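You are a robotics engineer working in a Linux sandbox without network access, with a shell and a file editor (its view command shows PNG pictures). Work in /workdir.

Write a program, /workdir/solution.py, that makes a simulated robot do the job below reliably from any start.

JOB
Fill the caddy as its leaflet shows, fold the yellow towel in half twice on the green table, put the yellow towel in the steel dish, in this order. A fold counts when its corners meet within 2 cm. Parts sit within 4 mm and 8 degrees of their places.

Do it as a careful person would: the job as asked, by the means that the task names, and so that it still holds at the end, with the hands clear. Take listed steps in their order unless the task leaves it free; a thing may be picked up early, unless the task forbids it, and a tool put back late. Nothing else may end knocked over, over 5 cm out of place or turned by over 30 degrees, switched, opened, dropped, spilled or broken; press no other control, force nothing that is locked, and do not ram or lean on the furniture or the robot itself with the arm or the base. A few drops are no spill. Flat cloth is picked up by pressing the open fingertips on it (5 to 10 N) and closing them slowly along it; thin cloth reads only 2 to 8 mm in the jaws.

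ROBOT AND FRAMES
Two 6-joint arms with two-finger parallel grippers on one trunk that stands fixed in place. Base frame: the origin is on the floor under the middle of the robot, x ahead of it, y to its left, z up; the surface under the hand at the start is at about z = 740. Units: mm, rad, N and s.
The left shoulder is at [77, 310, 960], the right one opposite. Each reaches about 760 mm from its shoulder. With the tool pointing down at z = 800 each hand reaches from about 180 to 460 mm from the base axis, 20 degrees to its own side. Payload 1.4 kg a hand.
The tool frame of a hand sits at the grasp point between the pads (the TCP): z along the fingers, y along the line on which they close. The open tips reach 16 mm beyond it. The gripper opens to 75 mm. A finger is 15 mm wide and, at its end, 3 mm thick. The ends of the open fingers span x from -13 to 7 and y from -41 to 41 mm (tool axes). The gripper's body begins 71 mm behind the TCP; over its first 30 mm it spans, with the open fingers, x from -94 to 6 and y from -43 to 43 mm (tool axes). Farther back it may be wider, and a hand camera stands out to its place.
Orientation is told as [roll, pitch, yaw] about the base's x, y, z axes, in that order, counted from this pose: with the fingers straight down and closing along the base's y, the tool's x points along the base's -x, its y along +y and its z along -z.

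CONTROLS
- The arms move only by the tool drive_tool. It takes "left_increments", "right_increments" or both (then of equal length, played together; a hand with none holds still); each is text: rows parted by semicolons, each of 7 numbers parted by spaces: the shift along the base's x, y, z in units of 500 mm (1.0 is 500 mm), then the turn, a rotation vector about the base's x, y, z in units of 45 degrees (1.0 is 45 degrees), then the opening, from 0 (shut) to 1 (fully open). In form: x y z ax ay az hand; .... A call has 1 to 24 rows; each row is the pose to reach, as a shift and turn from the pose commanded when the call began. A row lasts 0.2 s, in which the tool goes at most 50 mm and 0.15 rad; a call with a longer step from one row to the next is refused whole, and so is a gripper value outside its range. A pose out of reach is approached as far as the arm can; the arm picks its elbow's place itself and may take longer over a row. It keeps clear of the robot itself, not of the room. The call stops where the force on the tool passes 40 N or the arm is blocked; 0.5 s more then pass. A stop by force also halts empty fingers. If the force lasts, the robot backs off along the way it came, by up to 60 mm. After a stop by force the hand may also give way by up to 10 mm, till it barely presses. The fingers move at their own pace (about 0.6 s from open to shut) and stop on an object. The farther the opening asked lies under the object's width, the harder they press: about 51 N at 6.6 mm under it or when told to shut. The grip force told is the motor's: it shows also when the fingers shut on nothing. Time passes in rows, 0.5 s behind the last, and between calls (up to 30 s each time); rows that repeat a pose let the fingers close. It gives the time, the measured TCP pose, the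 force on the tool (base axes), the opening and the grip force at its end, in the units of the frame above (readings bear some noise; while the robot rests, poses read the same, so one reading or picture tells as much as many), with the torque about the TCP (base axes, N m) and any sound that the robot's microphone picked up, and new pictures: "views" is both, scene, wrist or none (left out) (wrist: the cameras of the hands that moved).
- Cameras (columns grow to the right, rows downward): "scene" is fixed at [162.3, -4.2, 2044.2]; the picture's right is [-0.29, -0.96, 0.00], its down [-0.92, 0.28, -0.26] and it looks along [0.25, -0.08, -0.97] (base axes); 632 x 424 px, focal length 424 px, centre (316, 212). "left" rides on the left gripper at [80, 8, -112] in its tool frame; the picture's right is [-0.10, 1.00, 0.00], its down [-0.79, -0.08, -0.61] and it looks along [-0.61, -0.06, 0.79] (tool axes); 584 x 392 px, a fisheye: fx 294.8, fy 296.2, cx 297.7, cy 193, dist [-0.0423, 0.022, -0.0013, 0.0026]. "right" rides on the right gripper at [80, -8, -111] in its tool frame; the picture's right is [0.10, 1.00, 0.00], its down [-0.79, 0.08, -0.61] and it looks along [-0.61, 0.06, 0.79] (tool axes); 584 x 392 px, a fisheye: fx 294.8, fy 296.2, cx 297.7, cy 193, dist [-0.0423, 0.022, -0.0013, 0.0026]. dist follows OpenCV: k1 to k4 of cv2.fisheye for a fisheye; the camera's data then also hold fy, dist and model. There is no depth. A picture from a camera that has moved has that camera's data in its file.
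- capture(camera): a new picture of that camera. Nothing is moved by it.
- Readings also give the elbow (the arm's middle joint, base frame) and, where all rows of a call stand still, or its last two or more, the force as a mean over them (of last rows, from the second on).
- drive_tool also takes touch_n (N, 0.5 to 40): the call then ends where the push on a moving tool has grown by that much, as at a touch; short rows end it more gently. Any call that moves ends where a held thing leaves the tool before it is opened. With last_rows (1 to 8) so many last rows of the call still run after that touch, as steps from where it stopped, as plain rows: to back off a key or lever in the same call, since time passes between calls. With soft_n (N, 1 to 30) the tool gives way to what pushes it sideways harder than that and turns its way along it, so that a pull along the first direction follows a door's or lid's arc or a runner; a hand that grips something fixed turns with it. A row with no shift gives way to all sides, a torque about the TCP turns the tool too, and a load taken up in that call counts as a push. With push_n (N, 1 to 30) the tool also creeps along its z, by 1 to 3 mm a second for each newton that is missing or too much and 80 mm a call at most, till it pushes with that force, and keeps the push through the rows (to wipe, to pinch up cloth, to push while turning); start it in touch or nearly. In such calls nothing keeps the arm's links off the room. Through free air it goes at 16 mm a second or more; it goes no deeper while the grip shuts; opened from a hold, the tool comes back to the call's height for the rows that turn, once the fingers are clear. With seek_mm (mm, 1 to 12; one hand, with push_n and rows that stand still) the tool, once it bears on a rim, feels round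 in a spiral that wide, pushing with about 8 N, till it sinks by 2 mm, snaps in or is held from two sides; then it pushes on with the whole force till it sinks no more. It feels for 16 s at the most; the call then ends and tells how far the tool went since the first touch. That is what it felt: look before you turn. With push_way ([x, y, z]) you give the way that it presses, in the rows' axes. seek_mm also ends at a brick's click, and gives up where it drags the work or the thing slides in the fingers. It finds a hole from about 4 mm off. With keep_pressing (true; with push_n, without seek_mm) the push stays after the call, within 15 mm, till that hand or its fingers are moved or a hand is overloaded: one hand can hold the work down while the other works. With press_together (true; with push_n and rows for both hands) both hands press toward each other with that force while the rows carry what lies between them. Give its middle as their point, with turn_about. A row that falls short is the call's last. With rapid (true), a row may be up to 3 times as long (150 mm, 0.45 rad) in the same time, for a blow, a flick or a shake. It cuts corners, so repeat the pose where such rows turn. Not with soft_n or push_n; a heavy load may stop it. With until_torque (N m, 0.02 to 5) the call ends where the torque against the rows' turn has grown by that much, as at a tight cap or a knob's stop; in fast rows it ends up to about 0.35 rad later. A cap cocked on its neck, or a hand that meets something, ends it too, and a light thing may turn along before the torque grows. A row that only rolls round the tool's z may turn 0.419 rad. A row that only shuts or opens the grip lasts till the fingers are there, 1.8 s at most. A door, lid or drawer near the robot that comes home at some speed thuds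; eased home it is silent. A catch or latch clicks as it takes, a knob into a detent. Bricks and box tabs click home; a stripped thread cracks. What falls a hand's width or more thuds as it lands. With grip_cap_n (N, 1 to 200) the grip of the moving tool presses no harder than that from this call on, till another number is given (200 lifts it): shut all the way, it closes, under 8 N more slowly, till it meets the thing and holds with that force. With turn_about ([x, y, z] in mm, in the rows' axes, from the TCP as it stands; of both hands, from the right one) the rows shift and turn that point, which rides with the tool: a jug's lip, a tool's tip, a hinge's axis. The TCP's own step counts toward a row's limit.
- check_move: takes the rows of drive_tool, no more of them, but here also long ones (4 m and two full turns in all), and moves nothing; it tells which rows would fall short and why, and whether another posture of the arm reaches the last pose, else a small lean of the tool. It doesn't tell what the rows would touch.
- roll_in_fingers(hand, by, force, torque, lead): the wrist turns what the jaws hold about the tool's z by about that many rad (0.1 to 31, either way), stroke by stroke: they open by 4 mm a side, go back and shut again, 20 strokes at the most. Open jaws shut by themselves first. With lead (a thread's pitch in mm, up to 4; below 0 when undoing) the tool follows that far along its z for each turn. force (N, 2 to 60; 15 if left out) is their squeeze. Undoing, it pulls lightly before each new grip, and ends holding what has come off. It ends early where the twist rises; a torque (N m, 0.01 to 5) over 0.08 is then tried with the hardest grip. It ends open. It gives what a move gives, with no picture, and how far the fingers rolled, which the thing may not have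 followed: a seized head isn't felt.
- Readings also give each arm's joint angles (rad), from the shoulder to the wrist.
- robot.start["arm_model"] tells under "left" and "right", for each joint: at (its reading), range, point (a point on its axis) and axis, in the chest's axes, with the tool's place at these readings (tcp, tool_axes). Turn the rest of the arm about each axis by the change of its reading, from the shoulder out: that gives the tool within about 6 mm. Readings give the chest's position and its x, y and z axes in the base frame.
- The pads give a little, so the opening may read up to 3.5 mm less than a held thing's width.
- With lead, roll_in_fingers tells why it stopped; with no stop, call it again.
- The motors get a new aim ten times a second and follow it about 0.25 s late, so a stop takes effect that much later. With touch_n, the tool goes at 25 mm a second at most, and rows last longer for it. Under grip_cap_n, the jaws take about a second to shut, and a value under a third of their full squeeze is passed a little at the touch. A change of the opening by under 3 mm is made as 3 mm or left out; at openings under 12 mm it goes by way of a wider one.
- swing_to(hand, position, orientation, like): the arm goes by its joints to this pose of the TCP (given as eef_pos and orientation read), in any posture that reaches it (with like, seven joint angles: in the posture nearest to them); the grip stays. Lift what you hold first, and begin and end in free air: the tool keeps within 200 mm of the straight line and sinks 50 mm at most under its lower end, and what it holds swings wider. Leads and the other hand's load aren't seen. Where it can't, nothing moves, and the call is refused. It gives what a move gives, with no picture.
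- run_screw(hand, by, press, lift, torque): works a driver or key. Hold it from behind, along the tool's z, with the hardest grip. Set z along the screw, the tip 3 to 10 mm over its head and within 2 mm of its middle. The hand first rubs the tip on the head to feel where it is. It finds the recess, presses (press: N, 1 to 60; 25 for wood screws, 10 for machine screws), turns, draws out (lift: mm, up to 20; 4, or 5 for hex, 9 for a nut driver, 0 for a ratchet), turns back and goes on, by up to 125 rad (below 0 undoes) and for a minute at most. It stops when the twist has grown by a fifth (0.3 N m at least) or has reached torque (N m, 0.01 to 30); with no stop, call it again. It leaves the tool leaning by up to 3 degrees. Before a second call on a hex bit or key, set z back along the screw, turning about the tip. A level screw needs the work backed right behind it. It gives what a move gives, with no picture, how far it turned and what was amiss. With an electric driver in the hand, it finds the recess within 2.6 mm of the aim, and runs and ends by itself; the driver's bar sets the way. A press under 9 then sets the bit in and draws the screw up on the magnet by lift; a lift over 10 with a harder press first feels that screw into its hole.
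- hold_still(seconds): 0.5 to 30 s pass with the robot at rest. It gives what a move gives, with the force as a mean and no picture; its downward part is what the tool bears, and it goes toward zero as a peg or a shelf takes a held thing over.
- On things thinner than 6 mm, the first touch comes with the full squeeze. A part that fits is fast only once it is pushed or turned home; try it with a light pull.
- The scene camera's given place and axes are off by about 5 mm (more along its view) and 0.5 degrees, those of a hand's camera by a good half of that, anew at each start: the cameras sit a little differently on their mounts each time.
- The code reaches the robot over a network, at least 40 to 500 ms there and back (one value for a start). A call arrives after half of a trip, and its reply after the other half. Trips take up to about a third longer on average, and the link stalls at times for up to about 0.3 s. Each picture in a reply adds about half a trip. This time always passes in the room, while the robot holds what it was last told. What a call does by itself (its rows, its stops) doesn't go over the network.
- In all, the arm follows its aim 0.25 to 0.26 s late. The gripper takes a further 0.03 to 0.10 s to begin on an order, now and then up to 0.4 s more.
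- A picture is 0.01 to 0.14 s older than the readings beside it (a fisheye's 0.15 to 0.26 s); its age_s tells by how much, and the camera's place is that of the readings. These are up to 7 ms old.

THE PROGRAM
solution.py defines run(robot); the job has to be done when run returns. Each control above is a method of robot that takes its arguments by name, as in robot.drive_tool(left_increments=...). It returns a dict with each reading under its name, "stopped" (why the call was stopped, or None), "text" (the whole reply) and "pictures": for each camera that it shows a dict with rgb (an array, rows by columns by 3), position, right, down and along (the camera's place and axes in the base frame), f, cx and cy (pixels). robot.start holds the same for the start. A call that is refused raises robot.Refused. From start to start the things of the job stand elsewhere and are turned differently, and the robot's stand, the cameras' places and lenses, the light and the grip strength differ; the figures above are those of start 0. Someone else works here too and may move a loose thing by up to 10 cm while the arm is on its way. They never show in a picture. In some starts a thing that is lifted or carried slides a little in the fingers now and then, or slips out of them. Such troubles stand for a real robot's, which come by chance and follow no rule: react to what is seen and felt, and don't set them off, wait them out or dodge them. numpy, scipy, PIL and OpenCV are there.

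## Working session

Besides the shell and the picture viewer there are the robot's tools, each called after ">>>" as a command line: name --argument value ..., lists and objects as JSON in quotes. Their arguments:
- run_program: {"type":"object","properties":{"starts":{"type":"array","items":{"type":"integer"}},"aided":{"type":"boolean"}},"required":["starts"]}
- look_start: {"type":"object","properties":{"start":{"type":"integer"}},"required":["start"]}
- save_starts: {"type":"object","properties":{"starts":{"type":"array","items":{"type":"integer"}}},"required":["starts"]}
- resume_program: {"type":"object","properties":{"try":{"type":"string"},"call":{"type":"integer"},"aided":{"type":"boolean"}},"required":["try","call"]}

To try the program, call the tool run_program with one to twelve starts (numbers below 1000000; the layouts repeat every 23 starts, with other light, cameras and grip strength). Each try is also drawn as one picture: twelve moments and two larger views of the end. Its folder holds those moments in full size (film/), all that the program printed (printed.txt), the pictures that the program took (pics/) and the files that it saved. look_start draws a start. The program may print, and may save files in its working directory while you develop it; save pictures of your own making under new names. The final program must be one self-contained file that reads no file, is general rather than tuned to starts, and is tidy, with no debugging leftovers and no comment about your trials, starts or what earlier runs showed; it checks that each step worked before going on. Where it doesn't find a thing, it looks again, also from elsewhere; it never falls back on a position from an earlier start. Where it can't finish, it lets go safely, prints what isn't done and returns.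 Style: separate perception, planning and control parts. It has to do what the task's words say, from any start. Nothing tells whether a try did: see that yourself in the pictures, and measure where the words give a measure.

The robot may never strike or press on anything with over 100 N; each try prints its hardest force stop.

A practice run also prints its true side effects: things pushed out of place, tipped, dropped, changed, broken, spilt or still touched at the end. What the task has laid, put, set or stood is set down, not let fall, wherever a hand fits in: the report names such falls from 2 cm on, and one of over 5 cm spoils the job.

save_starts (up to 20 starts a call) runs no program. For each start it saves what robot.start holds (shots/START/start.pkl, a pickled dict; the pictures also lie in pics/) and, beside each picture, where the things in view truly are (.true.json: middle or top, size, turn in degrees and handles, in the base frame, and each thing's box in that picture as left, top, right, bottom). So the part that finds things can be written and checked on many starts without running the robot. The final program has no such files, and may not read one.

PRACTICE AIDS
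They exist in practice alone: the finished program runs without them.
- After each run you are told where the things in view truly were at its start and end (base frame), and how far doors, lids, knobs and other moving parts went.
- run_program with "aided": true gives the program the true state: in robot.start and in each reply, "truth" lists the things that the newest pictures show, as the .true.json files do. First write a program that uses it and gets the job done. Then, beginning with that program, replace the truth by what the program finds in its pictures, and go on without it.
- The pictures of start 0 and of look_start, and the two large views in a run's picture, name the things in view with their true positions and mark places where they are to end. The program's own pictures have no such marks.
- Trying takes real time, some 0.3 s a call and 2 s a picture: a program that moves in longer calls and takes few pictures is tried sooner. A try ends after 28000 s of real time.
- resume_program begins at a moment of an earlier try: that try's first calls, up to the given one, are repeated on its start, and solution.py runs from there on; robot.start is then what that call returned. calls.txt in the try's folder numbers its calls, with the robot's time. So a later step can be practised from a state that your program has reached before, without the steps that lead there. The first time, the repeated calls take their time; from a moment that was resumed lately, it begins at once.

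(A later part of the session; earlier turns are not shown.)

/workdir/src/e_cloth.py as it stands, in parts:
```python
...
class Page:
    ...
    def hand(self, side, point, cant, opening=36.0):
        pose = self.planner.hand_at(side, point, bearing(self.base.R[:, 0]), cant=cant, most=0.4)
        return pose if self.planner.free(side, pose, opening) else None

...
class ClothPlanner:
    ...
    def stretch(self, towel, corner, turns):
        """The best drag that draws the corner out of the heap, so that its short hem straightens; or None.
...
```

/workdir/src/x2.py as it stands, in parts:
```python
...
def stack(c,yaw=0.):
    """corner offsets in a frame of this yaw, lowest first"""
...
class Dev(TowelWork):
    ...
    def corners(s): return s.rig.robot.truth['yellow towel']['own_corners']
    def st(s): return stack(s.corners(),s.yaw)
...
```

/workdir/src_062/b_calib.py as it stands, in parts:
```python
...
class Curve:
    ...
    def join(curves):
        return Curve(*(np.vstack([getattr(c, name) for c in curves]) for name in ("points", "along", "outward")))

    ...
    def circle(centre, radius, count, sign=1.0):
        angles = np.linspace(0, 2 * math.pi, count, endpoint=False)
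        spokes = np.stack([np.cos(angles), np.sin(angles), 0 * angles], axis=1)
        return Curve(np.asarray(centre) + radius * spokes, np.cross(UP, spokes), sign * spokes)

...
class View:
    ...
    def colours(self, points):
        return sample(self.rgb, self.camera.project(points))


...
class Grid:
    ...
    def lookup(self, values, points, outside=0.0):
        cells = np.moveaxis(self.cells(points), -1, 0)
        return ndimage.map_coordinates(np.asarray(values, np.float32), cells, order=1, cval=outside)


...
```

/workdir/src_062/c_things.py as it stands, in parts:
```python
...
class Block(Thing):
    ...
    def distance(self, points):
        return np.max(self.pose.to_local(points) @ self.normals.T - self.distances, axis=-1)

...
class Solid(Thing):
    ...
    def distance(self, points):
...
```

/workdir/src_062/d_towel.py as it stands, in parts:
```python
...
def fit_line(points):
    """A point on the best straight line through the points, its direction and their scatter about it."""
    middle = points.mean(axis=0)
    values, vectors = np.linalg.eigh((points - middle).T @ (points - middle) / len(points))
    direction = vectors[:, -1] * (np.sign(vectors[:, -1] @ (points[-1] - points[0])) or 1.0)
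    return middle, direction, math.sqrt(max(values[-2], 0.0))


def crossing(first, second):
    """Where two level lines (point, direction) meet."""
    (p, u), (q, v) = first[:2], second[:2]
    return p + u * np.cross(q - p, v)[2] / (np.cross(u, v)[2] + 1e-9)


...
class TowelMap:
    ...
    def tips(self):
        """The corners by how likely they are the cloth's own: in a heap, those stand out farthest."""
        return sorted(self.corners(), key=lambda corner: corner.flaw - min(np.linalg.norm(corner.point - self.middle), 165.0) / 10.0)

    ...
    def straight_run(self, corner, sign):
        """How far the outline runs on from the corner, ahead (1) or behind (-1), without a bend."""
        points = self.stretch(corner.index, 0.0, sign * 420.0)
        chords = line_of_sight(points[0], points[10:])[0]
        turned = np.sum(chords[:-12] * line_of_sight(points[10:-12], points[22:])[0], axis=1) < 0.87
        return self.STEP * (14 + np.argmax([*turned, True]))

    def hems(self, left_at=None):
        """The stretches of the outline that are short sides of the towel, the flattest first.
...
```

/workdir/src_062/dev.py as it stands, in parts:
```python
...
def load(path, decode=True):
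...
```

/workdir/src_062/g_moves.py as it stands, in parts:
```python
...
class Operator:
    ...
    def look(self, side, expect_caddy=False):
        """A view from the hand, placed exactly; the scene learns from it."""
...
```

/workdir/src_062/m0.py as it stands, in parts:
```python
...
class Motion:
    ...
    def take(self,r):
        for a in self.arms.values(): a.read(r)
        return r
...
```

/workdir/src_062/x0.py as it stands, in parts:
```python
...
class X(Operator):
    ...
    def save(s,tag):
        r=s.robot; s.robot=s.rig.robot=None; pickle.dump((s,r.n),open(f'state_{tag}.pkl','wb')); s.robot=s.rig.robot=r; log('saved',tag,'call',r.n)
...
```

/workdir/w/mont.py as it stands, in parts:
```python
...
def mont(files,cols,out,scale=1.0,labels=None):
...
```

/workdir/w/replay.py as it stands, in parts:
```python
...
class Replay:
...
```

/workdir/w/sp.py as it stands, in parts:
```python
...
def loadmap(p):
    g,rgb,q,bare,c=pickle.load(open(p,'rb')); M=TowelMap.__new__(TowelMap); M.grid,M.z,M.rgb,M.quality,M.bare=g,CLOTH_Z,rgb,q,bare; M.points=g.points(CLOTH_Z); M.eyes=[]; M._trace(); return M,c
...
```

```bash
cd /workdir; cat > w/tops2.py <<'E'
"""tops2.py 'RUNPREFIX:starts' n scale : first n hems/partner maps per start, a row each"""
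import sys,glob; sys.path.insert(0,'/workdir/w'); from mont import mont
import numpy as np
pre,starts=sys.argv[1].split(':'); n=int(sys.argv[2]); sc=float(sys.argv[3]); skip=int(sys.argv[4]) if len(sys.argv)>4 else 0; ims=[];lab=[]
for s in starts.split(','):
    f=sorted(glob.glob(f'/workdir/runs/{pre}_start{s}/top_*.png'))[skip:skip+n]
    ims+=f+[np.zeros((9,9,3),np.uint8)]*(n-len(f)); lab+=[s+' '+x.split('top_')[-1][:-4] for x in f]+['']*(n-len(f))
mont(ims,n,'/workdir/w/a.png',scale=sc,labels=lab)
E
python w/tops2.py 062:58,59,60,61,62,63,64,65,66,67,68,69 8 0.62
```

```text
(no output)
```

View /workdir/w/a.png

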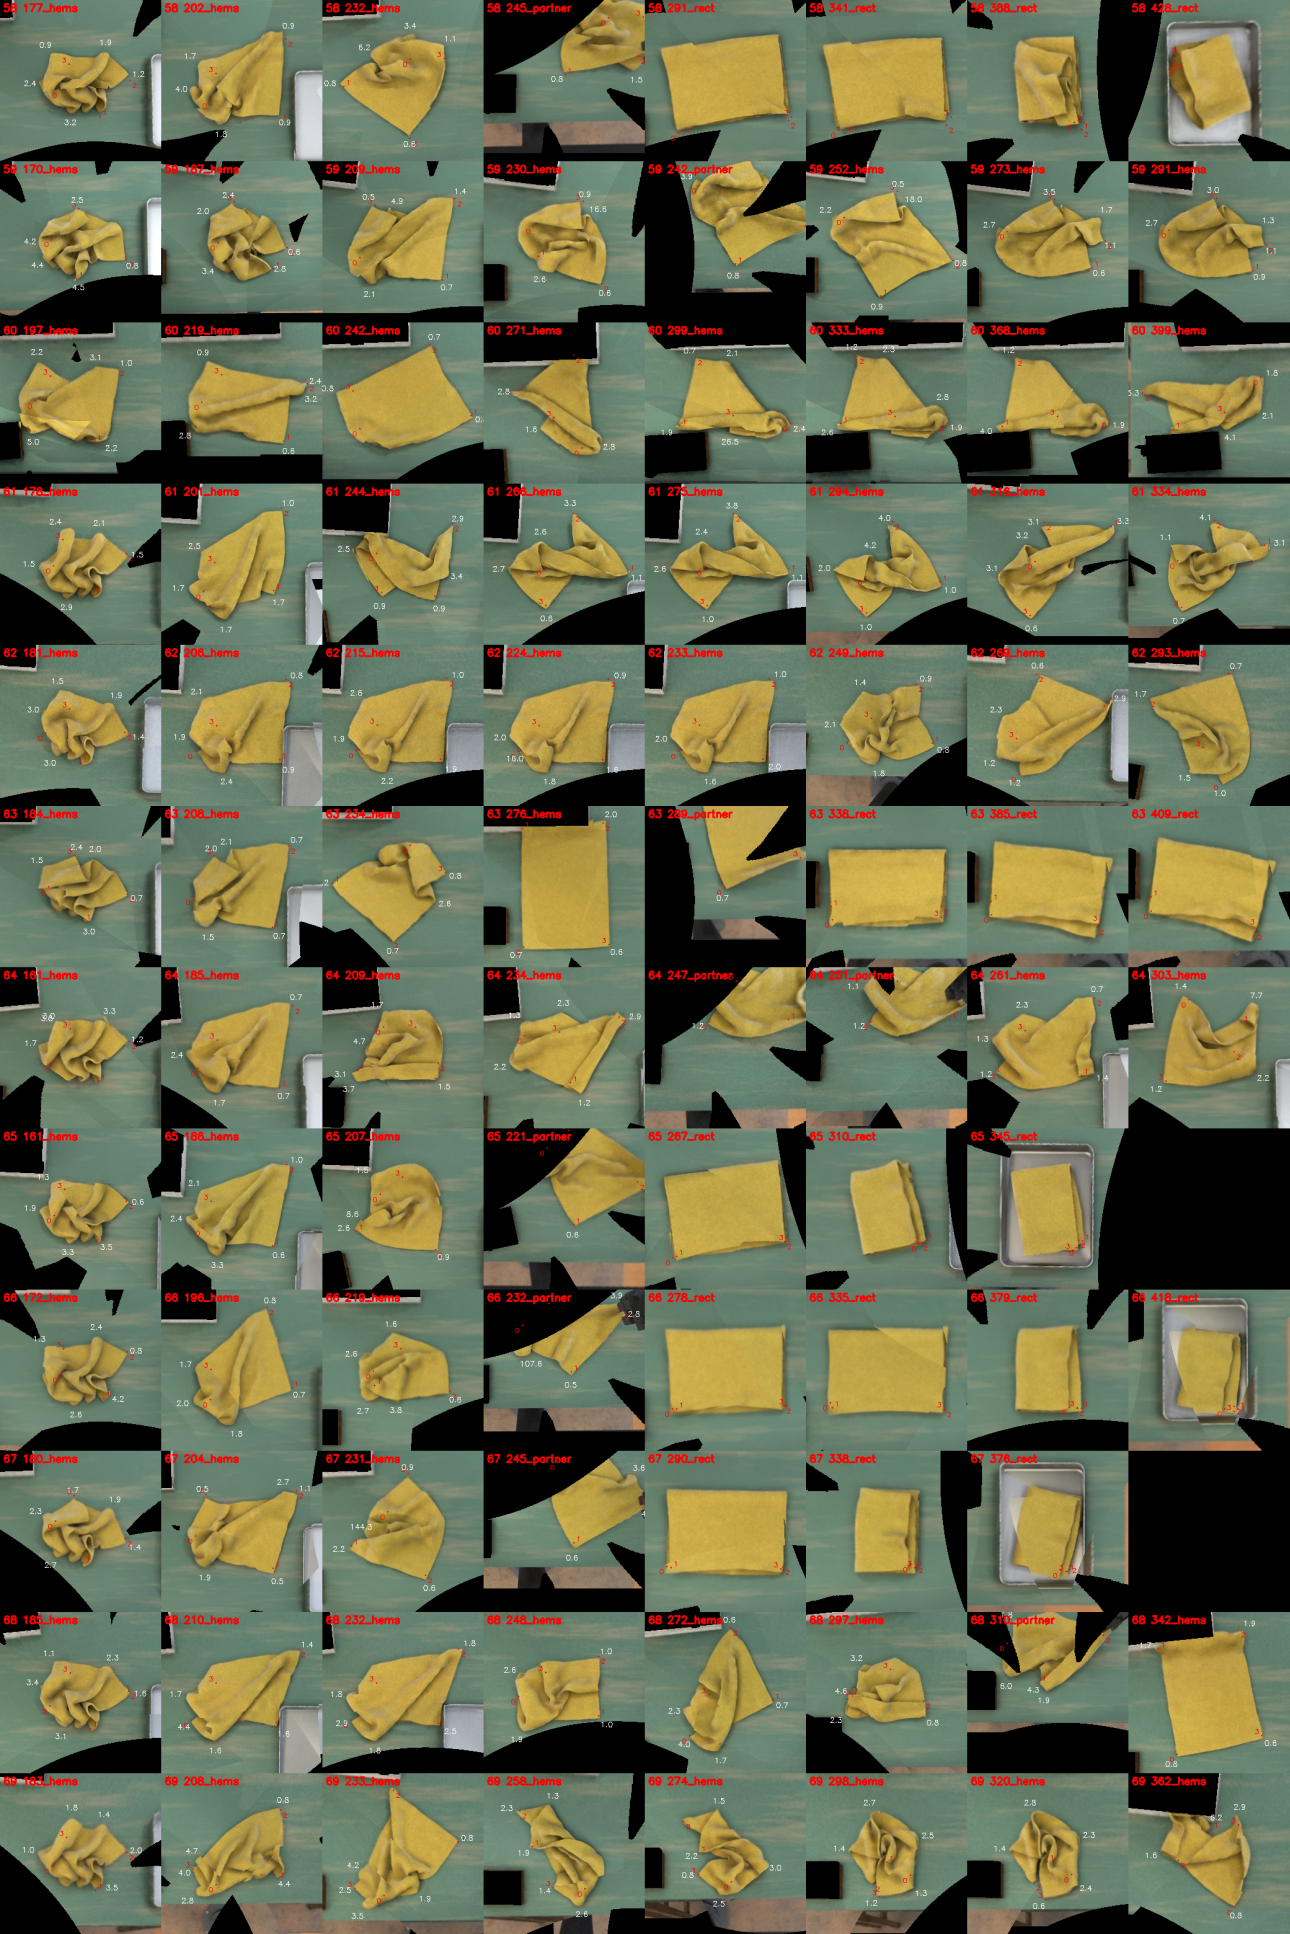

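```bash
cd /workdir; python w/tops2.py 062:59,61,62,64,69 10 0.72 7; for s in 59 61 69; do echo "== $s"; sed 's/array//g; s/  */ /g; s/np.float64//g' runs/062_start$s/dbg.txt | grep -E "^[0-9]+ (drag|pair|haul|TROUBLE|pinch|widths)" | sed -E 's/\.[0-9]+//g; s/ 743\.?//g; s/[][()]//g; s/  */ /g' | cut -c1-100 | awk '$1>165' | awk '{ if($2=="pinch") printf " [%s %s w%s]", substr($3,1,1),$4,$NF; else printf "\n%s", $0 }'; done
```

```text
== 59

170 haul right 364 -221 766. 370. -70. 766. [r 60 w7]
187 drag right behind -1 351 -232 0 546 -303 762 0 None [r 40 w3]
209 drag right behind 1 297. -274 0 409 54 762. 0 None [r 40 w2]
230 drag right behind 1 286 -145 0 342 -250 800. 56 295 -13  [r 40 w3]
242 TROUBLE the left hand cannot reach the towel's corner
252 drag right behind -1 337 -277 0 465 -211 762. 0 None [r 40 w3]
273 pair 358, -199, , 0, -1, 524, -230, , 1, -1 [r 40 w4]
282 TROUBLE the left hand cannot reach the towel's corner
291 pair 486, 99, , 2, -0, 344, -198, , 0, 0 [r 40 w2] [l 40 w9]
328 haul right 548 -235 766 366 -70 766 [r 60 w8]
347 drag right behind 1 267 -205 1 440 -338 762. 0 None [r 40 w4]
369 drag right behind -1 432 -363 1 635 -399. 762 0 None [r 40 w7]
390 drag right ahead 1 433 -125 1 262 -204 762. 0 None [r 40 w3]
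411 drag right behind -1 569 -406. 1 516 -602 763. 0 None [r 40 w4]
433 drag right ahead -1 627 -551 1 667 -325 761 2 None [r 40 w3]
455 haul right 529 -361 766 368 -69 766 [r 60 w4]
472 pair 508, -7, , 0, 0, 566, -227, , 0, 0 [r 40 w3]
484 TROUBLE the towel's corner is not where it was
495 pair 518, -27, , 0, 0, 285, -292, , 3, -1
499 TROUBLE the towel's corner is not where it was
506 pair 519, -26, , 0, -1, 279, -197, , 2, -1 [r 40 w4] [l 40 w4]
547 drag right behind 1 519 -52. 0 310 -66 762. 0 None [r 40 w3]== 61

178 drag right behind -1 473 -286. 1 677 -269 761 0 None [r 40 w5]
201 pair 355, -118, , 1, 1, 709, -305, , 1, 0 [r 40 w2] [l 40 w6]
244 drag right behind 1 461 -185 0 608. -357 763 0 None [r 40 w2]
266 drag right behind 1 566 -392 1 473 47 761 0 None
269 TROUBLE the right hand cannot reach the towel's corner
275 haul right 589 -187 767 363 -71 767 [r 60 w10]
294 drag right behind -1 332 -263 1 559 -294 762 0 None [r 40 w2]
316 haul right 430 -128 766. 370. -70. 766. [r 60 w6]
334 pair 232, 0, , 0, -1, 443, -288, , 3, 1
337 TROUBLE the towel's corner is not where it was
343 pair 453, 32, , 1, -0, 414, -276, , 3, 0 [r 40 w5] [l 40 w7]
386 drag right behind -1 442 -327. 0 637 -433 762 0 None [r 40 w2]
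410 drag right behind 1 469 -126 1 309 -262 762. 0 None [r 40 w4]
435 pair 444, -22, , 1, -0, 256, -214, , 1, 0 [r 40 w4] [l 40 w4]
477 drag right behind 1 322 -251 0 425 -288 822. 28 330 -59  [r 40 w2] [l 40 w4]
500 widths 4, 2 [r 48 w8] [r 70 w14]
598 pinched four 3210327,-179,751 9,-14,11 16,-22,39 25,-13,39 max 28 tips 353. -130. 764.== 69

183 drag right behind 1 488 -66 1 300 24 762. 0 None [r 40 w3]
208 drag right behind -1 560 -227 0 652. -69 761 1 None [r 40 w3]
233 drag right behind -1 511 -273 0 475. 110 761 1 None [r 40 w2]
258 haul right 445 21 766 379 -72 766 [r 60 w8]
274 drag right behind -1 538 -12 1 535 160 757 4 None [r 40 w4]
298 pair 569, 55. , , 2, -0, 319, -72, , 1, -1 [r 40 w4]
309 TROUBLE the towel's corner is not where it was
320 pair 443, 135, , 1, -0, 285, 22, , 0, 1 [r 40 w2] [l 40 w4]
362 drag right behind 1 428 -147 0 475 -352 762. 0 None [r 40 w2]
386 pair 438, -73, , 2, 0, 467, -388, , 1, 0 [r 40 w4]
398 TROUBLE the left hand cannot reach the towel's corner
412 drag right ahead 1 454 -386 1 293 -374 762. 0 None [r 40 w2]
433 haul right 429 -279 766. 382 -70. 766.  [r 60 w7]
449 haul right 402 -105. 766. 382 -70. 766.  [r 60 w12]
465 drag right behind 1 235 -168 0 374 -354 762. 0 None [r 40 w2]
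487 drag right behind -1 375 -372 0 599 -389 763. 0 None [r 40 w2]
508 pair 487, -118, , 2, -1, 327. , -249, , 0, -0 [r 40 w4]
520 TROUBLE the towel's corner is not where it was
531 haul right 498 -257 766. 382 -70. 766.  [r 60 w9]
546 pair 322, 49, , 2, 0, 491. , -239, , 0, 1 [r 40 w3] [l 40 w3]
```

View /workdir/w/a.png

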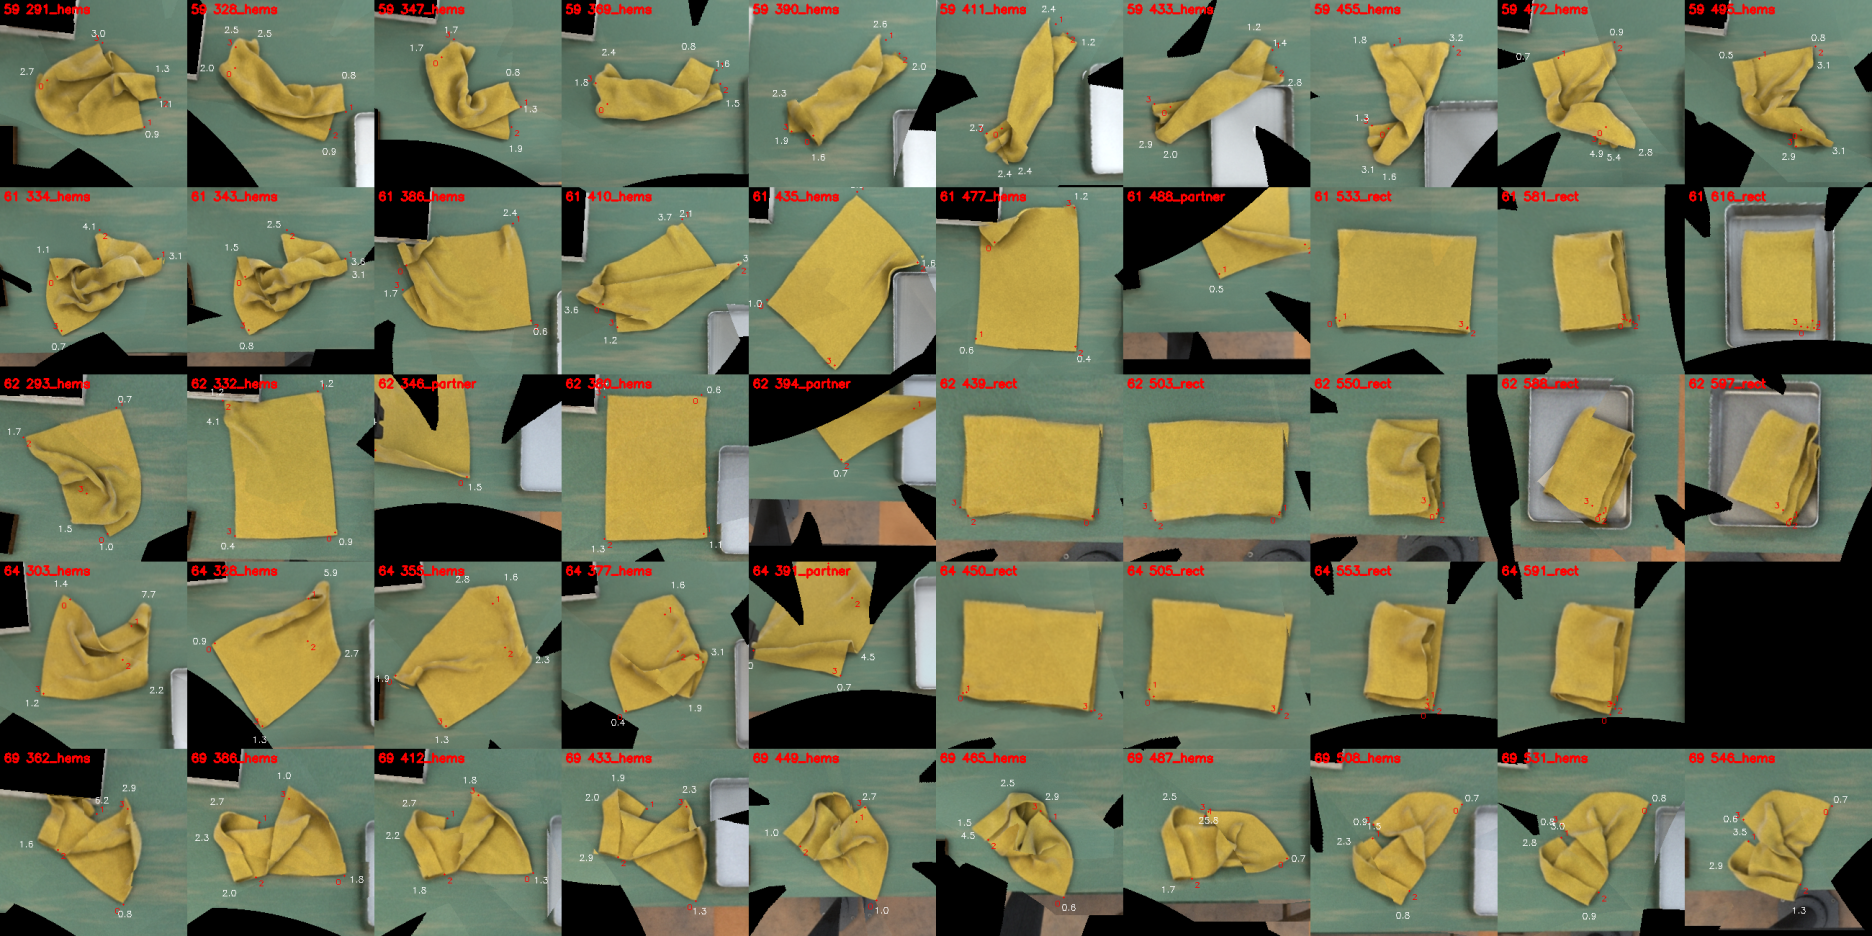

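```bash
cd /workdir
for s in 58 61 62 63 64 65 66 67 68; do echo "== $s"; sed 's/array//g; s/  */ /g; s/np.float64//g' runs/062_start$s/dbg.txt | grep -E "^[0-9]+ (widths|before|left|layers|misses|rect|out|==)" | grep -v "four.*rect" | sed -E 's/([0-9])\.[0-9]+/\1/g; s/ tips.*//; s/[()]//g; s/  */ /g; s/\[ /[/g' | cut -c1-120 | awk '!($2=="rect" && ++n>3)' | head -18; done; cat w/ds.py
```

```text
== 58
20 == bowl left 7 21
37 == soap left 14 61
55 == lid left 7 94
71 == wax right 7 120
89 == oil left 14 155
107 == talc left 7 192
123 == flask right 7 219
141 == brush left 7 255
257 widths [2, 3]
270 before pairs [323,24,743][44,-17,56] [360,-249,743][38,18,41]
278 left pairs [319,24,743][-3,-10,18] [358,-249,743][-9,7,8]
281 layers left [-5 8. 0. ] [-2 -2. 0. ]
284 layers right [-8. 7. 0.] [-5 -1 0. ]
284 misses {'left': [-5, -10. ], 'right': [-8. , 8]}
291 rect pairs [319,24,743][-5,-9,18] [358,-249,743][-8,8,8] 1 [444, -91, 743. ], 0, [195, 280], 4
341 rect pairs [319,25,743][-10,-16,18] [332,-236,743][17,-15,5] 1 [439, -94, 743. ], 0, [195, 279. ], 8
378 out four 2310[325,-232,743] [16,-9,4] [-1,0,9] [19,14,33] max 25
378 == four 2310[325,-232,743] [16,-8,4] [-1,0,9] [19,15,33] max 25
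== 61
20 == bowl left 7 20
37 == soap left 23 58
54 == lid left 7 85
73 == wax left 7 114
89 == oil left 23 139
114 == talc left 32 181
131 == flask left 23 207
147 == brush left 7 232
500 widths [4, 2]
513 before pairs [354,85,743][35,-16,35] [330,-190,743][39,-6,45]
520 left pairs [350,84,743][-7,-8,4] [327,-189,743][3,-1,9]
523 layers left [-7 8. 0. ] [-9 -2. 0. ]
526 layers right [3 4. 0. ] [-2. -0 0. ]
526 misses {'left': [-7, -10. ], 'right': [5, 4]}
533 rect pairs [350,84,743][-6,-9,4] [327,-189,743][3,-1,9] 1 [424, -59, 743. ], -0, [201, 280], 3
571 out four 3210[329,-205,743] [3,-2,5] [0,-8,13] [3,6,23] max 15
571 == four 3210[329,-205,743] [3,-2,5] [0,-8,13] [3,6,23] max 15
581 rect four 3210[329,-205,743] [3,-2,5] [0,-8,13] [3,6,23] max 15 2 [412, -125, 743. ], 0, [200, 146], 3
== 62
20 == bowl left 7 22
42 == soap left 7 70
59 == lid left 7 98
74 == wax right 49 121
83 == wax left 40 143
99 == oil left 32 171
116 == talc left 14 199
133 == flask left 32 227
158 == brush left 7 272
358 widths [2, 2]
406 widths [3, 2]
419 before pairs [322,95,743][37,-19,41] [295,-180,744][39,-3,45]
426 left pairs [298,78,743][17,17,0] [296,-181,744][1,0,12]
429 layers left [-17 12. 0. ] [-5 -3. 0. ]
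432 layers right [4 3. 0. ] [0 -1 0. ]
432 misses {'left': [-17, -15. ], 'right': [4, 4]}
439 rect pairs [298,78,743][15,19,0] [296,-181,744][1,0,12] 1 [396, -52, 743. ], -0, [200. , 278], 6
503 rect pairs [284,75,743][18,12,0] [296,-182,743][5,-1,13] 1 [391, -53, 743. ], -0, [195., 277.], 9
== 63
20 == bowl left 7 24
46 == soap right 7 87
64 == lid left 7 124
80 == wax left 23 157
97 == oil left 7 188
113 == talc left 23 217
129 == flask left 32 248
146 == brush left 14 278
301 widths [2, 2]
314 before pairs [337,66,744][4,-3,48] [324,-200,743][8,-5,43]
322 left pairs [323,66,743][-32,-3,14] [323,-201,743][-26,0,24]
325 layers left [-12. 8 0. ] [-15. 0. 0.]
328 layers right [7 12. 0. ] [-2 -2 0. ]
328 misses {'left': [-12. , -8], 'right': [9, 14]}
338 rect pairs [323,66,743][-32,-4,14] [323,-201,743][-26,-1,24] 1 [369, -69, 743. ], -0, [182, 279], 6
385 rect pairs [324,65,743][-34,-3,13] [261,-192,743][11,-7,17] 1 [358, -71. , 743. ], -0, [184, 272], 10
409 rect pairs [327,67,743][-35,-2,13] [241,-185,743][16,-6,11] 1 [351, -71, 743. ], -0, [185. , 274], 11
== 64
20 == bowl left 7 20
38 == soap left 7 59
55 == lid left 14 87
70 == wax left 14 110
86 == oil left 7 136
102 == talc left 7 160
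118 == flask left 23 185
138 == brush left 7 219
403 widths [3, 2]
430 before pairs [325,88,743][37,-16,33] [290,-186,743][36,2,47]
437 left pairs [321,88,743][2,-8,6] [285,-187,743][-1,8,10]
440 layers left [-4 10 0. ] [-3 -0 0. ]
443 layers right [-2. 6 0. ] [-3 -5 0. ]
443 misses {'left': [-4, -10], 'right': [-2., 12.]}
450 rect pairs [321,88,743][3,-8,6] [285,-187,743][-2,8,10] 1 [397, -52, 743. ], -0, [200, 280], 5
471 widths [3, 2]
484 before pairs [351,87,743][34,-21,46] [303,-183,743][40,-5,58]
492 left pairs [346,85,743][-15,-8,1] [304,-189,743][-8,4,10]
== 65
20 == bowl left 7 22
37 == soap left 7 61
55 == lid left 7 90
71 == wax left 23 115
87 == oil left 32 143
104 == talc left 23 171
121 == flask left 14 201
138 == brush left 23 230
233 widths [2, 2]
246 before pairs [291,68,743][45,-11,54] [320,-208,743][38,4,47]
254 left pairs [278,65,743][3,-8,14] [316,-209,743][1,4,11]
257 layers left [-8 8. 0. ] [-11 -0 0. ]
260 layers right [-0 4 0. ] [-4. -2 0. ]
260 misses {'left': [-8, -8], 'right': [-0, 6]}
267 rect pairs [278,65,743][2,-8,14] [316,-209,743][1,4,11] 1 [394, -61, 743. ], 0, [201, 277], 3
300 out four 3210[313,-209,743] [2,1,6] [7,-11,8] [1,6,29] max 18
300 == four 3210[313,-209,743] [2,1,6] [7,-11,8] [1,6,29] max 18
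310 rect four 3210[313,-209,743] [2,1,6] [7,-11,8] [1,6,29] max 18 2 [397, -124, 743. ], 0, [203, 150], 6
== 66
20 == bowl left 32 26
37 == soap left 7 73
54 == lid left 23 108
69 == wax right 40 138
87 == oil left 7 178
106 == talc left 32 221
122 == flask left 7 254
138 == brush left 7 288
244 widths [2, 2]
257 before pairs [311,88,743][43,-21,55] [311,-188,743][37,0,48]
265 left pairs [298,87,743][0,-10,18] [306,-189,743][-1,6,6]
268 layers left [-11 8 0. ] [-11. -1 0. ]
271 layers right [-0 4. 0. ] [-3. -5 0. ]
271 misses {'left': [-11, -10], 'right': [-0, 9]}
278 rect pairs [298,87,743][0,-10,18] [306,-189,743][-1,6,6] 1 [390, -42, 743. ], 0, [199, 278. ], 4
298 widths [2, 2]
311 before pairs [315,85,743][46,-13,61] [301,-187,743][41,-6,50]
319 left pairs [314,88,743][-11,-4,17] [299,-187,743][-1,-1,9]
== 67
20 == bowl left 7 21
37 == soap left 7 60
54 == lid left 7 90
69 == wax right 7 114
87 == oil left 23 149
106 == talc left 23 186
123 == flask left 23 214
147 == brush left 7 258
257 widths [2, 2]
270 before pairs [308,79,743][39,-15,51] [307,-199,743][39,4,39]
277 left pairs [307,79,743][-2,-11,12] [301,-197,743][5,-5,9]
280 layers left [-1. 12. 0.] [-0 -0 0. ]
283 layers right [1 -4 0. ] [-5 -2 0. ]
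283 misses {'left': [-1. , -12], 'right': [7. , -4]}
290 rect pairs [307,79,743][-2,-11,12] [301,-197,743][5,-5,9] 1 [390, -64, 743. ], -0, [200, 283], 3
328 out four 3210[296,-189,744] [6,-4,3] [2,-4,9] [8,10,24] max 15
328 == four 3210[296,-189,744] [6,-4,3] [2,-4,9] [8,10,24] max 15
338 rect four 3210[296,-189,744] [6,-4,3] [2,-4,9] [8,10,24] max 15 2 [384, -122, 743. ], -0, [200, 149], 3
== 68
20 == bowl left 7 20
37 == soap left 7 58
54 == lid left 7 88
69 == wax left 7 112
90 == oil left 7 147
106 == talc left 23 174
122 == flask left 14 202
147 == brush left 7 245
321 widths [3, 6]
367 widths [3, 2]
380 before pairs [349,99,743][32,-19,38] [312,-177,743][39,-2,46]
388 left pairs [345,98,743][-5,-11,9] [309,-176,743][4,0,10]
391 layers left [-4. 14. 0.] [-2 -1. 0. ]
394 layers right [5 2. 0. ] [-1 -3 0. ]
394 misses {'left': [-4., -15.], 'right': [6, 5]}
401 rect pairs [345,98,743][-3,-12,9] [309,-176,743][4,1,10] 1 [420, -53. , 743. ], -0, [202, 281], 5
439 out four 2301[306,-166,743] [4,-2,6] [6,-9,12] [7,7,30] max 16
439 == four 2301[306,-166,743] [4,-2,6] [6,-9,12] [7,7,30] max 16
import sys; sys.path.insert(0,'/workdir/w'); from replay import *
os.makedirs('/tmp/rp',exist_ok=True); os.chdir('/tmp/rp'); open('dbg.txt','w')
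from x2 import *; import glob
out=pickle.load(open('/workdir/w/pairs.pkl','rb')) if os.path.exists('/workdir/w/pairs.pkl') else []
for run in sorted(sum((glob.glob('/workdir/runs/'+p) for p in sys.argv[1:]),[])):
    name=run.split('/')[-1]; st=glob.glob(run+'/state_caddy.pkl') or ['/workdir/runs/022_start54/state_f1b.pkl']*('start54' in run)
    if not st or any(o['run']==name for o in out): continue
    op=pickle.load(open(st[0],'rb'))[0]; R=Replay(name,0); op.rig.robot=R
    for k,l in R.L.items():
        T={t['name']:t for t in l[3].get('truth') or []}
        if l[1]!='capture' or 'yellow towel' not in T or k<100 or l[2]['camera']=='scene': continue
        c=np.array(T['yellow towel']['own_corners'],float); side=l[2]['camera']
        if c[:,2].max()>775: continue
        j=max([i for i in R.L if i<k and R.L[i][1]!='capture']); op.rig.take(R.L[j][3]); op.rig.at_rest=True; R.n=k-1; H=op.rig.hand(side)
        if op.rig.arms[side].width<20: continue
        for a,b in ((0,1),(3,2)):
            if np.linalg.norm((c[a]-c[b])[:2])<45 and np.linalg.norm(c[a]-H.to_world(19*UP))<130 and H.p[2]>785:
                v=op.look(side); o=[i for i in range(4) if i not in (a,b)]
                out.append(dict(run=name,call=k,view=v,pair=c[[a,b]],other=c[o],centre=np.array(T['yellow towel']['centre'],float),hand=H)); break
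    print(name,len(out))
pickle.dump(out,open('/workdir/w/pairs.pkl','wb'))
```

```bash
cd /workdir
ls runs/*/top_*_hems.png | cut -d/ -f2 | cut -d_ -f1 | uniq -c; cat > w/cds.py <<'E'
"""corner dataset from saved maps"""
import sys; sys.path.insert(0,'/workdir/w'); from sp import *
out=[]
for run in sorted(glob.glob('/workdir/runs/*')):
    for k,p in enumerate(sorted(glob.glob(run+'/top_*_hems.png'))):
        n=int(p.split('top_')[1][:3]); f=f'{run}/map_{n:03d}.pkl'
        if not os.path.exists(f): continue
        try: M,c=loadmap(f)
        except Exception as e: print(f,e); continue
        if not M.area: continue
        out.append((run.split('/')[-1],n,k,M.area))
        T=M.tips(); d=[np.linalg.norm((c-q.point)[:,:2],axis=1) for q in T]
        if M.area<.45*278*385 and k==0: print(run[-11:],n,'%.2f'%(M.area/278/385),' '.join('%s:%.1f/%d'%(x.argmin() if x.min()<16 else '-',q.flaw,np.linalg.norm(q.point-M.middle)) for q,x in zip(T[:4],d)))
pickle.dump(out,open('/workdir/w/maps.pkl','wb')); print(len(out))
E
python w/cds.py
```

```text
     49 018
     47 019
     82 022
      2 024
      4 032
      2 033
      1 034
      1 035
     16 061
    105 062
/018_start0 150 0.36 2:0.6/151 -:2.4/135 -:1.4/120 -:3.4/115
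/018_start1 142 0.32 2:1.2/143 -:1.4/139 -:1.9/120 -:2.8/106
018_start10 138 0.34 2:1.2/155 -:2.9/123 -:3.7/125 -:3.2/115
/018_start2 139 0.37 2:0.7/157 -:1.2/132 1:2.1/127 -:3.5/129
018_start21 168 0.33 2:1.1/152 -:1.8/129 -:2.6/132 -:2.6/119
/018_start4 173 0.38 2:1.8/165 -:1.7/136 -:3.0/137 -:3.1/114
/018_start5 164 0.34 2:2.6/151 -:1.9/131 -:2.5/134 -:1.8/122
/018_start7 179 0.37 2:0.8/157 -:1.6/131 -:2.7/132 -:2.6/124
/018_start8 178 0.37 2:1.4/154 -:1.1/130 -:1.7/129 -:3.3/126
/018_start9 155 0.37 2:1.2/156 -:2.4/131 -:3.2/116 -:3.1/114
019_start34 152 0.36 2:1.3/153 -:0.9/134 -:1.1/120 -:2.5/123
019_start35 138 0.23 -:1.7/133 -:1.0/109 -:1.8/116 -:2.2/102
019_start36 141 0.37 2:0.9/152 -:3.8/128 1:3.3/115 3:2.9/104
019_start39 151 0.38 2:1.0/160 -:2.2/141 -:1.7/129 -:3.8/120
019_start40 146 0.34 2:1.3/155 -:1.3/134 -:3.2/118 -:2.0/97
019_start41 126 0.35 2:1.1/152 -:1.3/137 1:3.9/123 -:3.9/120
019_start43 131 0.36 2:1.2/161 -:1.1/133 -:2.6/118 -:2.7/117
019_start44 129 0.33 2:1.0/152 -:1.8/129 -:2.5/133 -:2.8/118
019_start45 158 0.39 2:1.8/160 -:1.0/133 -:3.2/130 -:2.6/123
022_start46 186 0.34 2:0.9/151 -:1.9/139 -:3.6/137 -:1.7/108
022_start47 176 0.32 2:1.3/144 -:1.7/140 -:2.2/120 -:2.6/101
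022_start48 227 0.39 2:0.9/162 -:1.0/130 -:3.4/135 -:3.2/130
022_start49 198 0.36 2:0.8/159 -:2.0/126 -:1.8/125 -:3.3/124
022_start50 183 0.37 2:0.7/160 -:1.6/135 -:2.5/131 1:4.0/122
022_start51 235 0.34 -:1.6/134 2:3.1/142 -:3.2/133 -:2.8/115
022_start52 184 0.31 2:0.9/146 -:1.8/140 -:2.4/126 3:2.3/99
022_start53 177 0.38 2:1.5/156 -:1.4/135 -:2.4/134 -:1.7/123
022_start54 186 0.37 2:0.9/156 -:1.2/128 -:3.6/125 1:4.5/126
022_start55 207 0.36 2:0.9/154 -:1.5/137 -:1.9/117 -:3.4/112
022_start56 186 0.32 2:1.1/150 -:1.8/131 -:3.9/126 -:3.0/107
022_start57 199 0.37 2:1.0/152 -:1.0/134 -:1.6/121 -:2.2/124
062_start58 177 0.35 -:1.2/158 -:0.9/132 -:2.4/133 -:1.9/121
062_start59 170 0.38 2:0.8/154 -:4.2/133 -:4.4/127 3:2.5/107
062_start61 178 0.36 2:1.5/154 -:1.5/138 -:2.4/129 -:2.1/119
062_start62 181 0.39 -:1.4/159 -:1.5/132 -:1.9/123 -:3.0/131
062_start63 184 0.34 2:0.7/154 -:1.5/137 1:3.0/117 -:3.6/121
062_start64 161 0.36 2:1.2/154 -:1.7/135 -:3.3/122 -:3.0/117
062_start65 161 0.36 2:0.6/156 -:1.3/130 -:1.9/134 -:3.3/114
062_start66 172 0.37 2:0.8/159 -:1.3/139 -:2.4/121 -:2.6/114
062_start67 180 0.34 2:1.4/150 -:2.3/130 -:1.9/123 3:1.7/106
062_start68 185 0.40 2:1.6/161 -:1.1/134 -:2.3/125 -:3.4/129
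062_start69 183 0.35 -:1.0/140 2:2.0/149 -:1.4/121 -:1.8/123
309
```

```bash
cd /workdir; cat > w/cds2.py <<'E'
import sys; sys.path.insert(0,'/workdir/w'); from sp import *
rows=[]
for run,n,k,area in pickle.load(open('/workdir/w/maps.pkl','rb')):
    if run[:3]=='018' and k>2: pass
    M,c=loadmap(f'/workdir/runs/{run}/map_{n:03d}.pkl'); shade=np.nan_to_num(M.rgb[...,0]); med=np.median(shade[M.mask])
    for q in M.corners():
        d=np.linalg.norm((c-q.point)[:,:2],axis=1); ang=math.acos(np.clip(q.ahead@q.behind,-1,1))
        L=[fit_line(M.stretch(q.index,s*6.,s*46.)) for s in (1,-1)]; blunt=np.linalg.norm(M.stretch(q.index,-10.,10.)-crossing(*L),axis=1).min()
        def tone(r):
            P=q.point+np.array([a*q.ahead+b*q.behind for a in range(7,r,4) for b in range(7,r,4) if a+b<r*1.35]); t=M.grid.lookup(shade,P); return t.std()/(t.mean()+1),t.mean()/med
        runs=sorted(M.straight_run(q,s) for s in (1.,-1.))
        rows.append([d.min()<22,k,area/278/385,q.flaw,np.linalg.norm(q.point-M.middle),ang,blunt,L[0][2]+L[1][2],*tone(46),*tone(80),*runs,len(rows),n+1000*hash(run)%10**7])
np.save('/workdir/w/cds.npy',np.array(rows,float))
E
python w/cds2.py; cat > /tmp/rp/c.py <<'E'
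import numpy as np
from scipy import optimize
R=np.load('/workdir/w/cds.npy'); R=R[(R[:,1]>0)&(R[:,3]<6)]; y=R[:,0]
for a,b in ((0,.8),(.8,1),(1,1.2),(1.2,1.5),(1.5,2),(2,3),(3,6)):
    m=(R[:,3]>=a)&(R[:,3]<b); print(a,b,m.sum(),y[m].mean().round(2))
F=dict(flaw=np.log(R[:,3]),dist=np.minimum(R[:,4],220)/50,ang=R[:,5],aang=abs(R[:,5]-1.57),blunt=np.minimum(R[:,6],8)/3,sc=np.minimum(R[:,7],4),t46=np.minimum(R[:,8],.2)*10,m46=R[:,9]*10,t80=np.minimum(R[:,10],.3)*10,m80=R[:,11]*10,r0=np.log(R[:,12]),r1=np.log(R[:,13]))
def fit(keys):
    X=np.c_[np.ones(len(y)),np.array([F[k] for k in keys]).T]; f=lambda w:np.mean(np.logaddexp(0,X@w)-y*(X@w)); r=optimize.minimize(f,np.zeros(X.shape[1])); s=X@r.x
    top=[y[R[:,-1]==g][np.argsort(-s[R[:,-1]==g])][:2] for g in np.unique(R[:,-1])]
    return r.fun,r.x.round(2),np.mean([t[0] for t in top]).round(2),np.mean([t[1] for t in top if len(t)>1]).round(2)
keys=[]
for _ in range(5):
    k=min((k for k in F if k not in keys),key=lambda k:fit(keys+[k])[0]); keys.append(k); print(keys,fit(keys))
E
python /tmp/rp/c.py
```

```text
0 0.8 218 0.95
0.8 1 89 0.83
1 1.2 67 0.84
1.2 1.5 88 0.59
1.5 2 182 0.34
2 3 341 0.25
3 6 261 0.34
['flaw'] (np.float64(0.5599968411383822), array([ 1.06, -1.87]), np.float64(0.85), np.float64(0.66))
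['flaw', 'ang'] (np.float64(0.49831940783687845), array([ 4.99, -1.55, -2.35]), np.float64(0.88), np.float64(0.72))
['flaw', 'ang', 'sc'] (np.float64(0.4851362848044121), array([ 4.39, -2.32, -2.33,  0.59]), np.float64(0.87), np.float64(0.72))
['flaw', 'ang', 'sc', 'aang'] (np.float64(0.47326849956858663), array([ 5.04, -3.51, -3.08,  0.89,  2.81]), np.float64(0.89), np.float64(0.7))
['flaw', 'ang', 'sc', 'aang', 'r1'] (np.float64(0.46612723285773283), array([ 2.  , -3.35, -3.  ,  1.03,  2.67,  0.53]), np.float64(0.88), np.float64(0.71))
```

```bash
cd /workdir; cat > w/ds4.py <<'E'
"""views of the twice folded towel with truth -> w/fours.pkl"""
import sys; sys.path.insert(0,'/workdir/w'); from replay import *
os.makedirs('/tmp/rp',exist_ok=True); os.chdir('/tmp/rp'); open('dbg.txt','w')
from x2 import *; import glob
out=pickle.load(open('/workdir/w/fours.pkl','rb')) if os.path.exists('/workdir/w/fours.pkl') else []
for run in sorted(sum((glob.glob('/workdir/runs/'+p) for p in sys.argv[1:]),[])):
    name=run.split('/')[-1]; st=glob.glob(run+'/state_r*.pkl')
    if not st or any(o['run']==name for o in out): continue
    op=pickle.load(open(st[0],'rb'))[0]; R=Replay(name,0); op.rig.robot=R
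    for k,l in R.L.items():
        T={t['name']:t for t in l[3].get('truth') or []}
        if l[1]!='capture' or 'yellow towel' not in T or k<100 or l[2]['camera']!='right': continue
        c=np.array(T['yellow towel']['own_corners'],float)
        if c[:,2].max()>790 or distance.pdist(c[:,:2]).max()>60: continue
        j=max([i for i in R.L if i<k and R.L[i][1]!='capture']); op.rig.take(R.L[j][3]); op.rig.at_rest=True; R.n=k-1; H=op.rig.hand('right')
        if op.rig.arms['right'].width<20 or H.p[2]<785: continue
        out.append(dict(run=name,call=k,view=op.look('right'),c=c[np.argsort(c[:,2])],centre=np.array(T['yellow towel']['centre'],float),hand=H))
    print(name,len(out),end='; ')
pickle.dump(out,open('/workdir/w/fours.pkl','wb'))
E
python w/ds4.py '062_*' ; cat > /tmp/rp/v4.py <<'E'
import sys; sys.path[:0]=['/workdir/src','/workdir/w']
from x2 import *; from mont import mont
D=pickle.load(open('/workdir/w/fours.pkl','rb')); ims=[];lab=[]
for o in D:
    v=o['view']; c=o['c']; m=c.mean(0); e=v.camera.pose.p-m
    if np.linalg.norm(e)>420: continue
    g=np.arange(-50,50,.5); P=np.stack(np.broadcast_arrays(m[0]-g[:,None],m[1]-g[None],755.),-1); rgb=v.colours(P)
    if np.isnan(rgb).mean()>.4: continue
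    im=np.nan_to_num(rgb*200/np.nanquantile(rgb[...,0],.95)).clip(0,255).astype(np.uint8)[...,::-1].copy(); eye=v.camera.pose.p
    for i,q in enumerate(c):
        q=eye+(q-eye)*(755-eye[2])/(q[2]-eye[2]); cv2.circle(im,(int((m[1]-q[1]+50)*2),int((m[0]-q[0]+50)*2)),2,[(0,0,0),(255,0,0),(255,255,255),(0,0,255)][i],-1)
    ims.append(im); lab.append('%s %d m%d %s'%(o['run'][-2:],o['call'],distance.pdist(c[:,:2]).max(),','.join(map(str,(e/10).round().astype(int)))))
print(len(ims)); mont(ims[:45],9,'/workdir/w/a.png',scale=1,labels=lab)
E
cd /tmp/rp; python v4.py
```

```text
062_start58 45; 062_start59 45; 062_start60 45; 062_start61 53; 062_start62 71; 062_start63 71; 062_start64 84; 062_start65 92; 062_start66 101; 062_start67 110; 062_start68 118; 062_start69 118; 47
```

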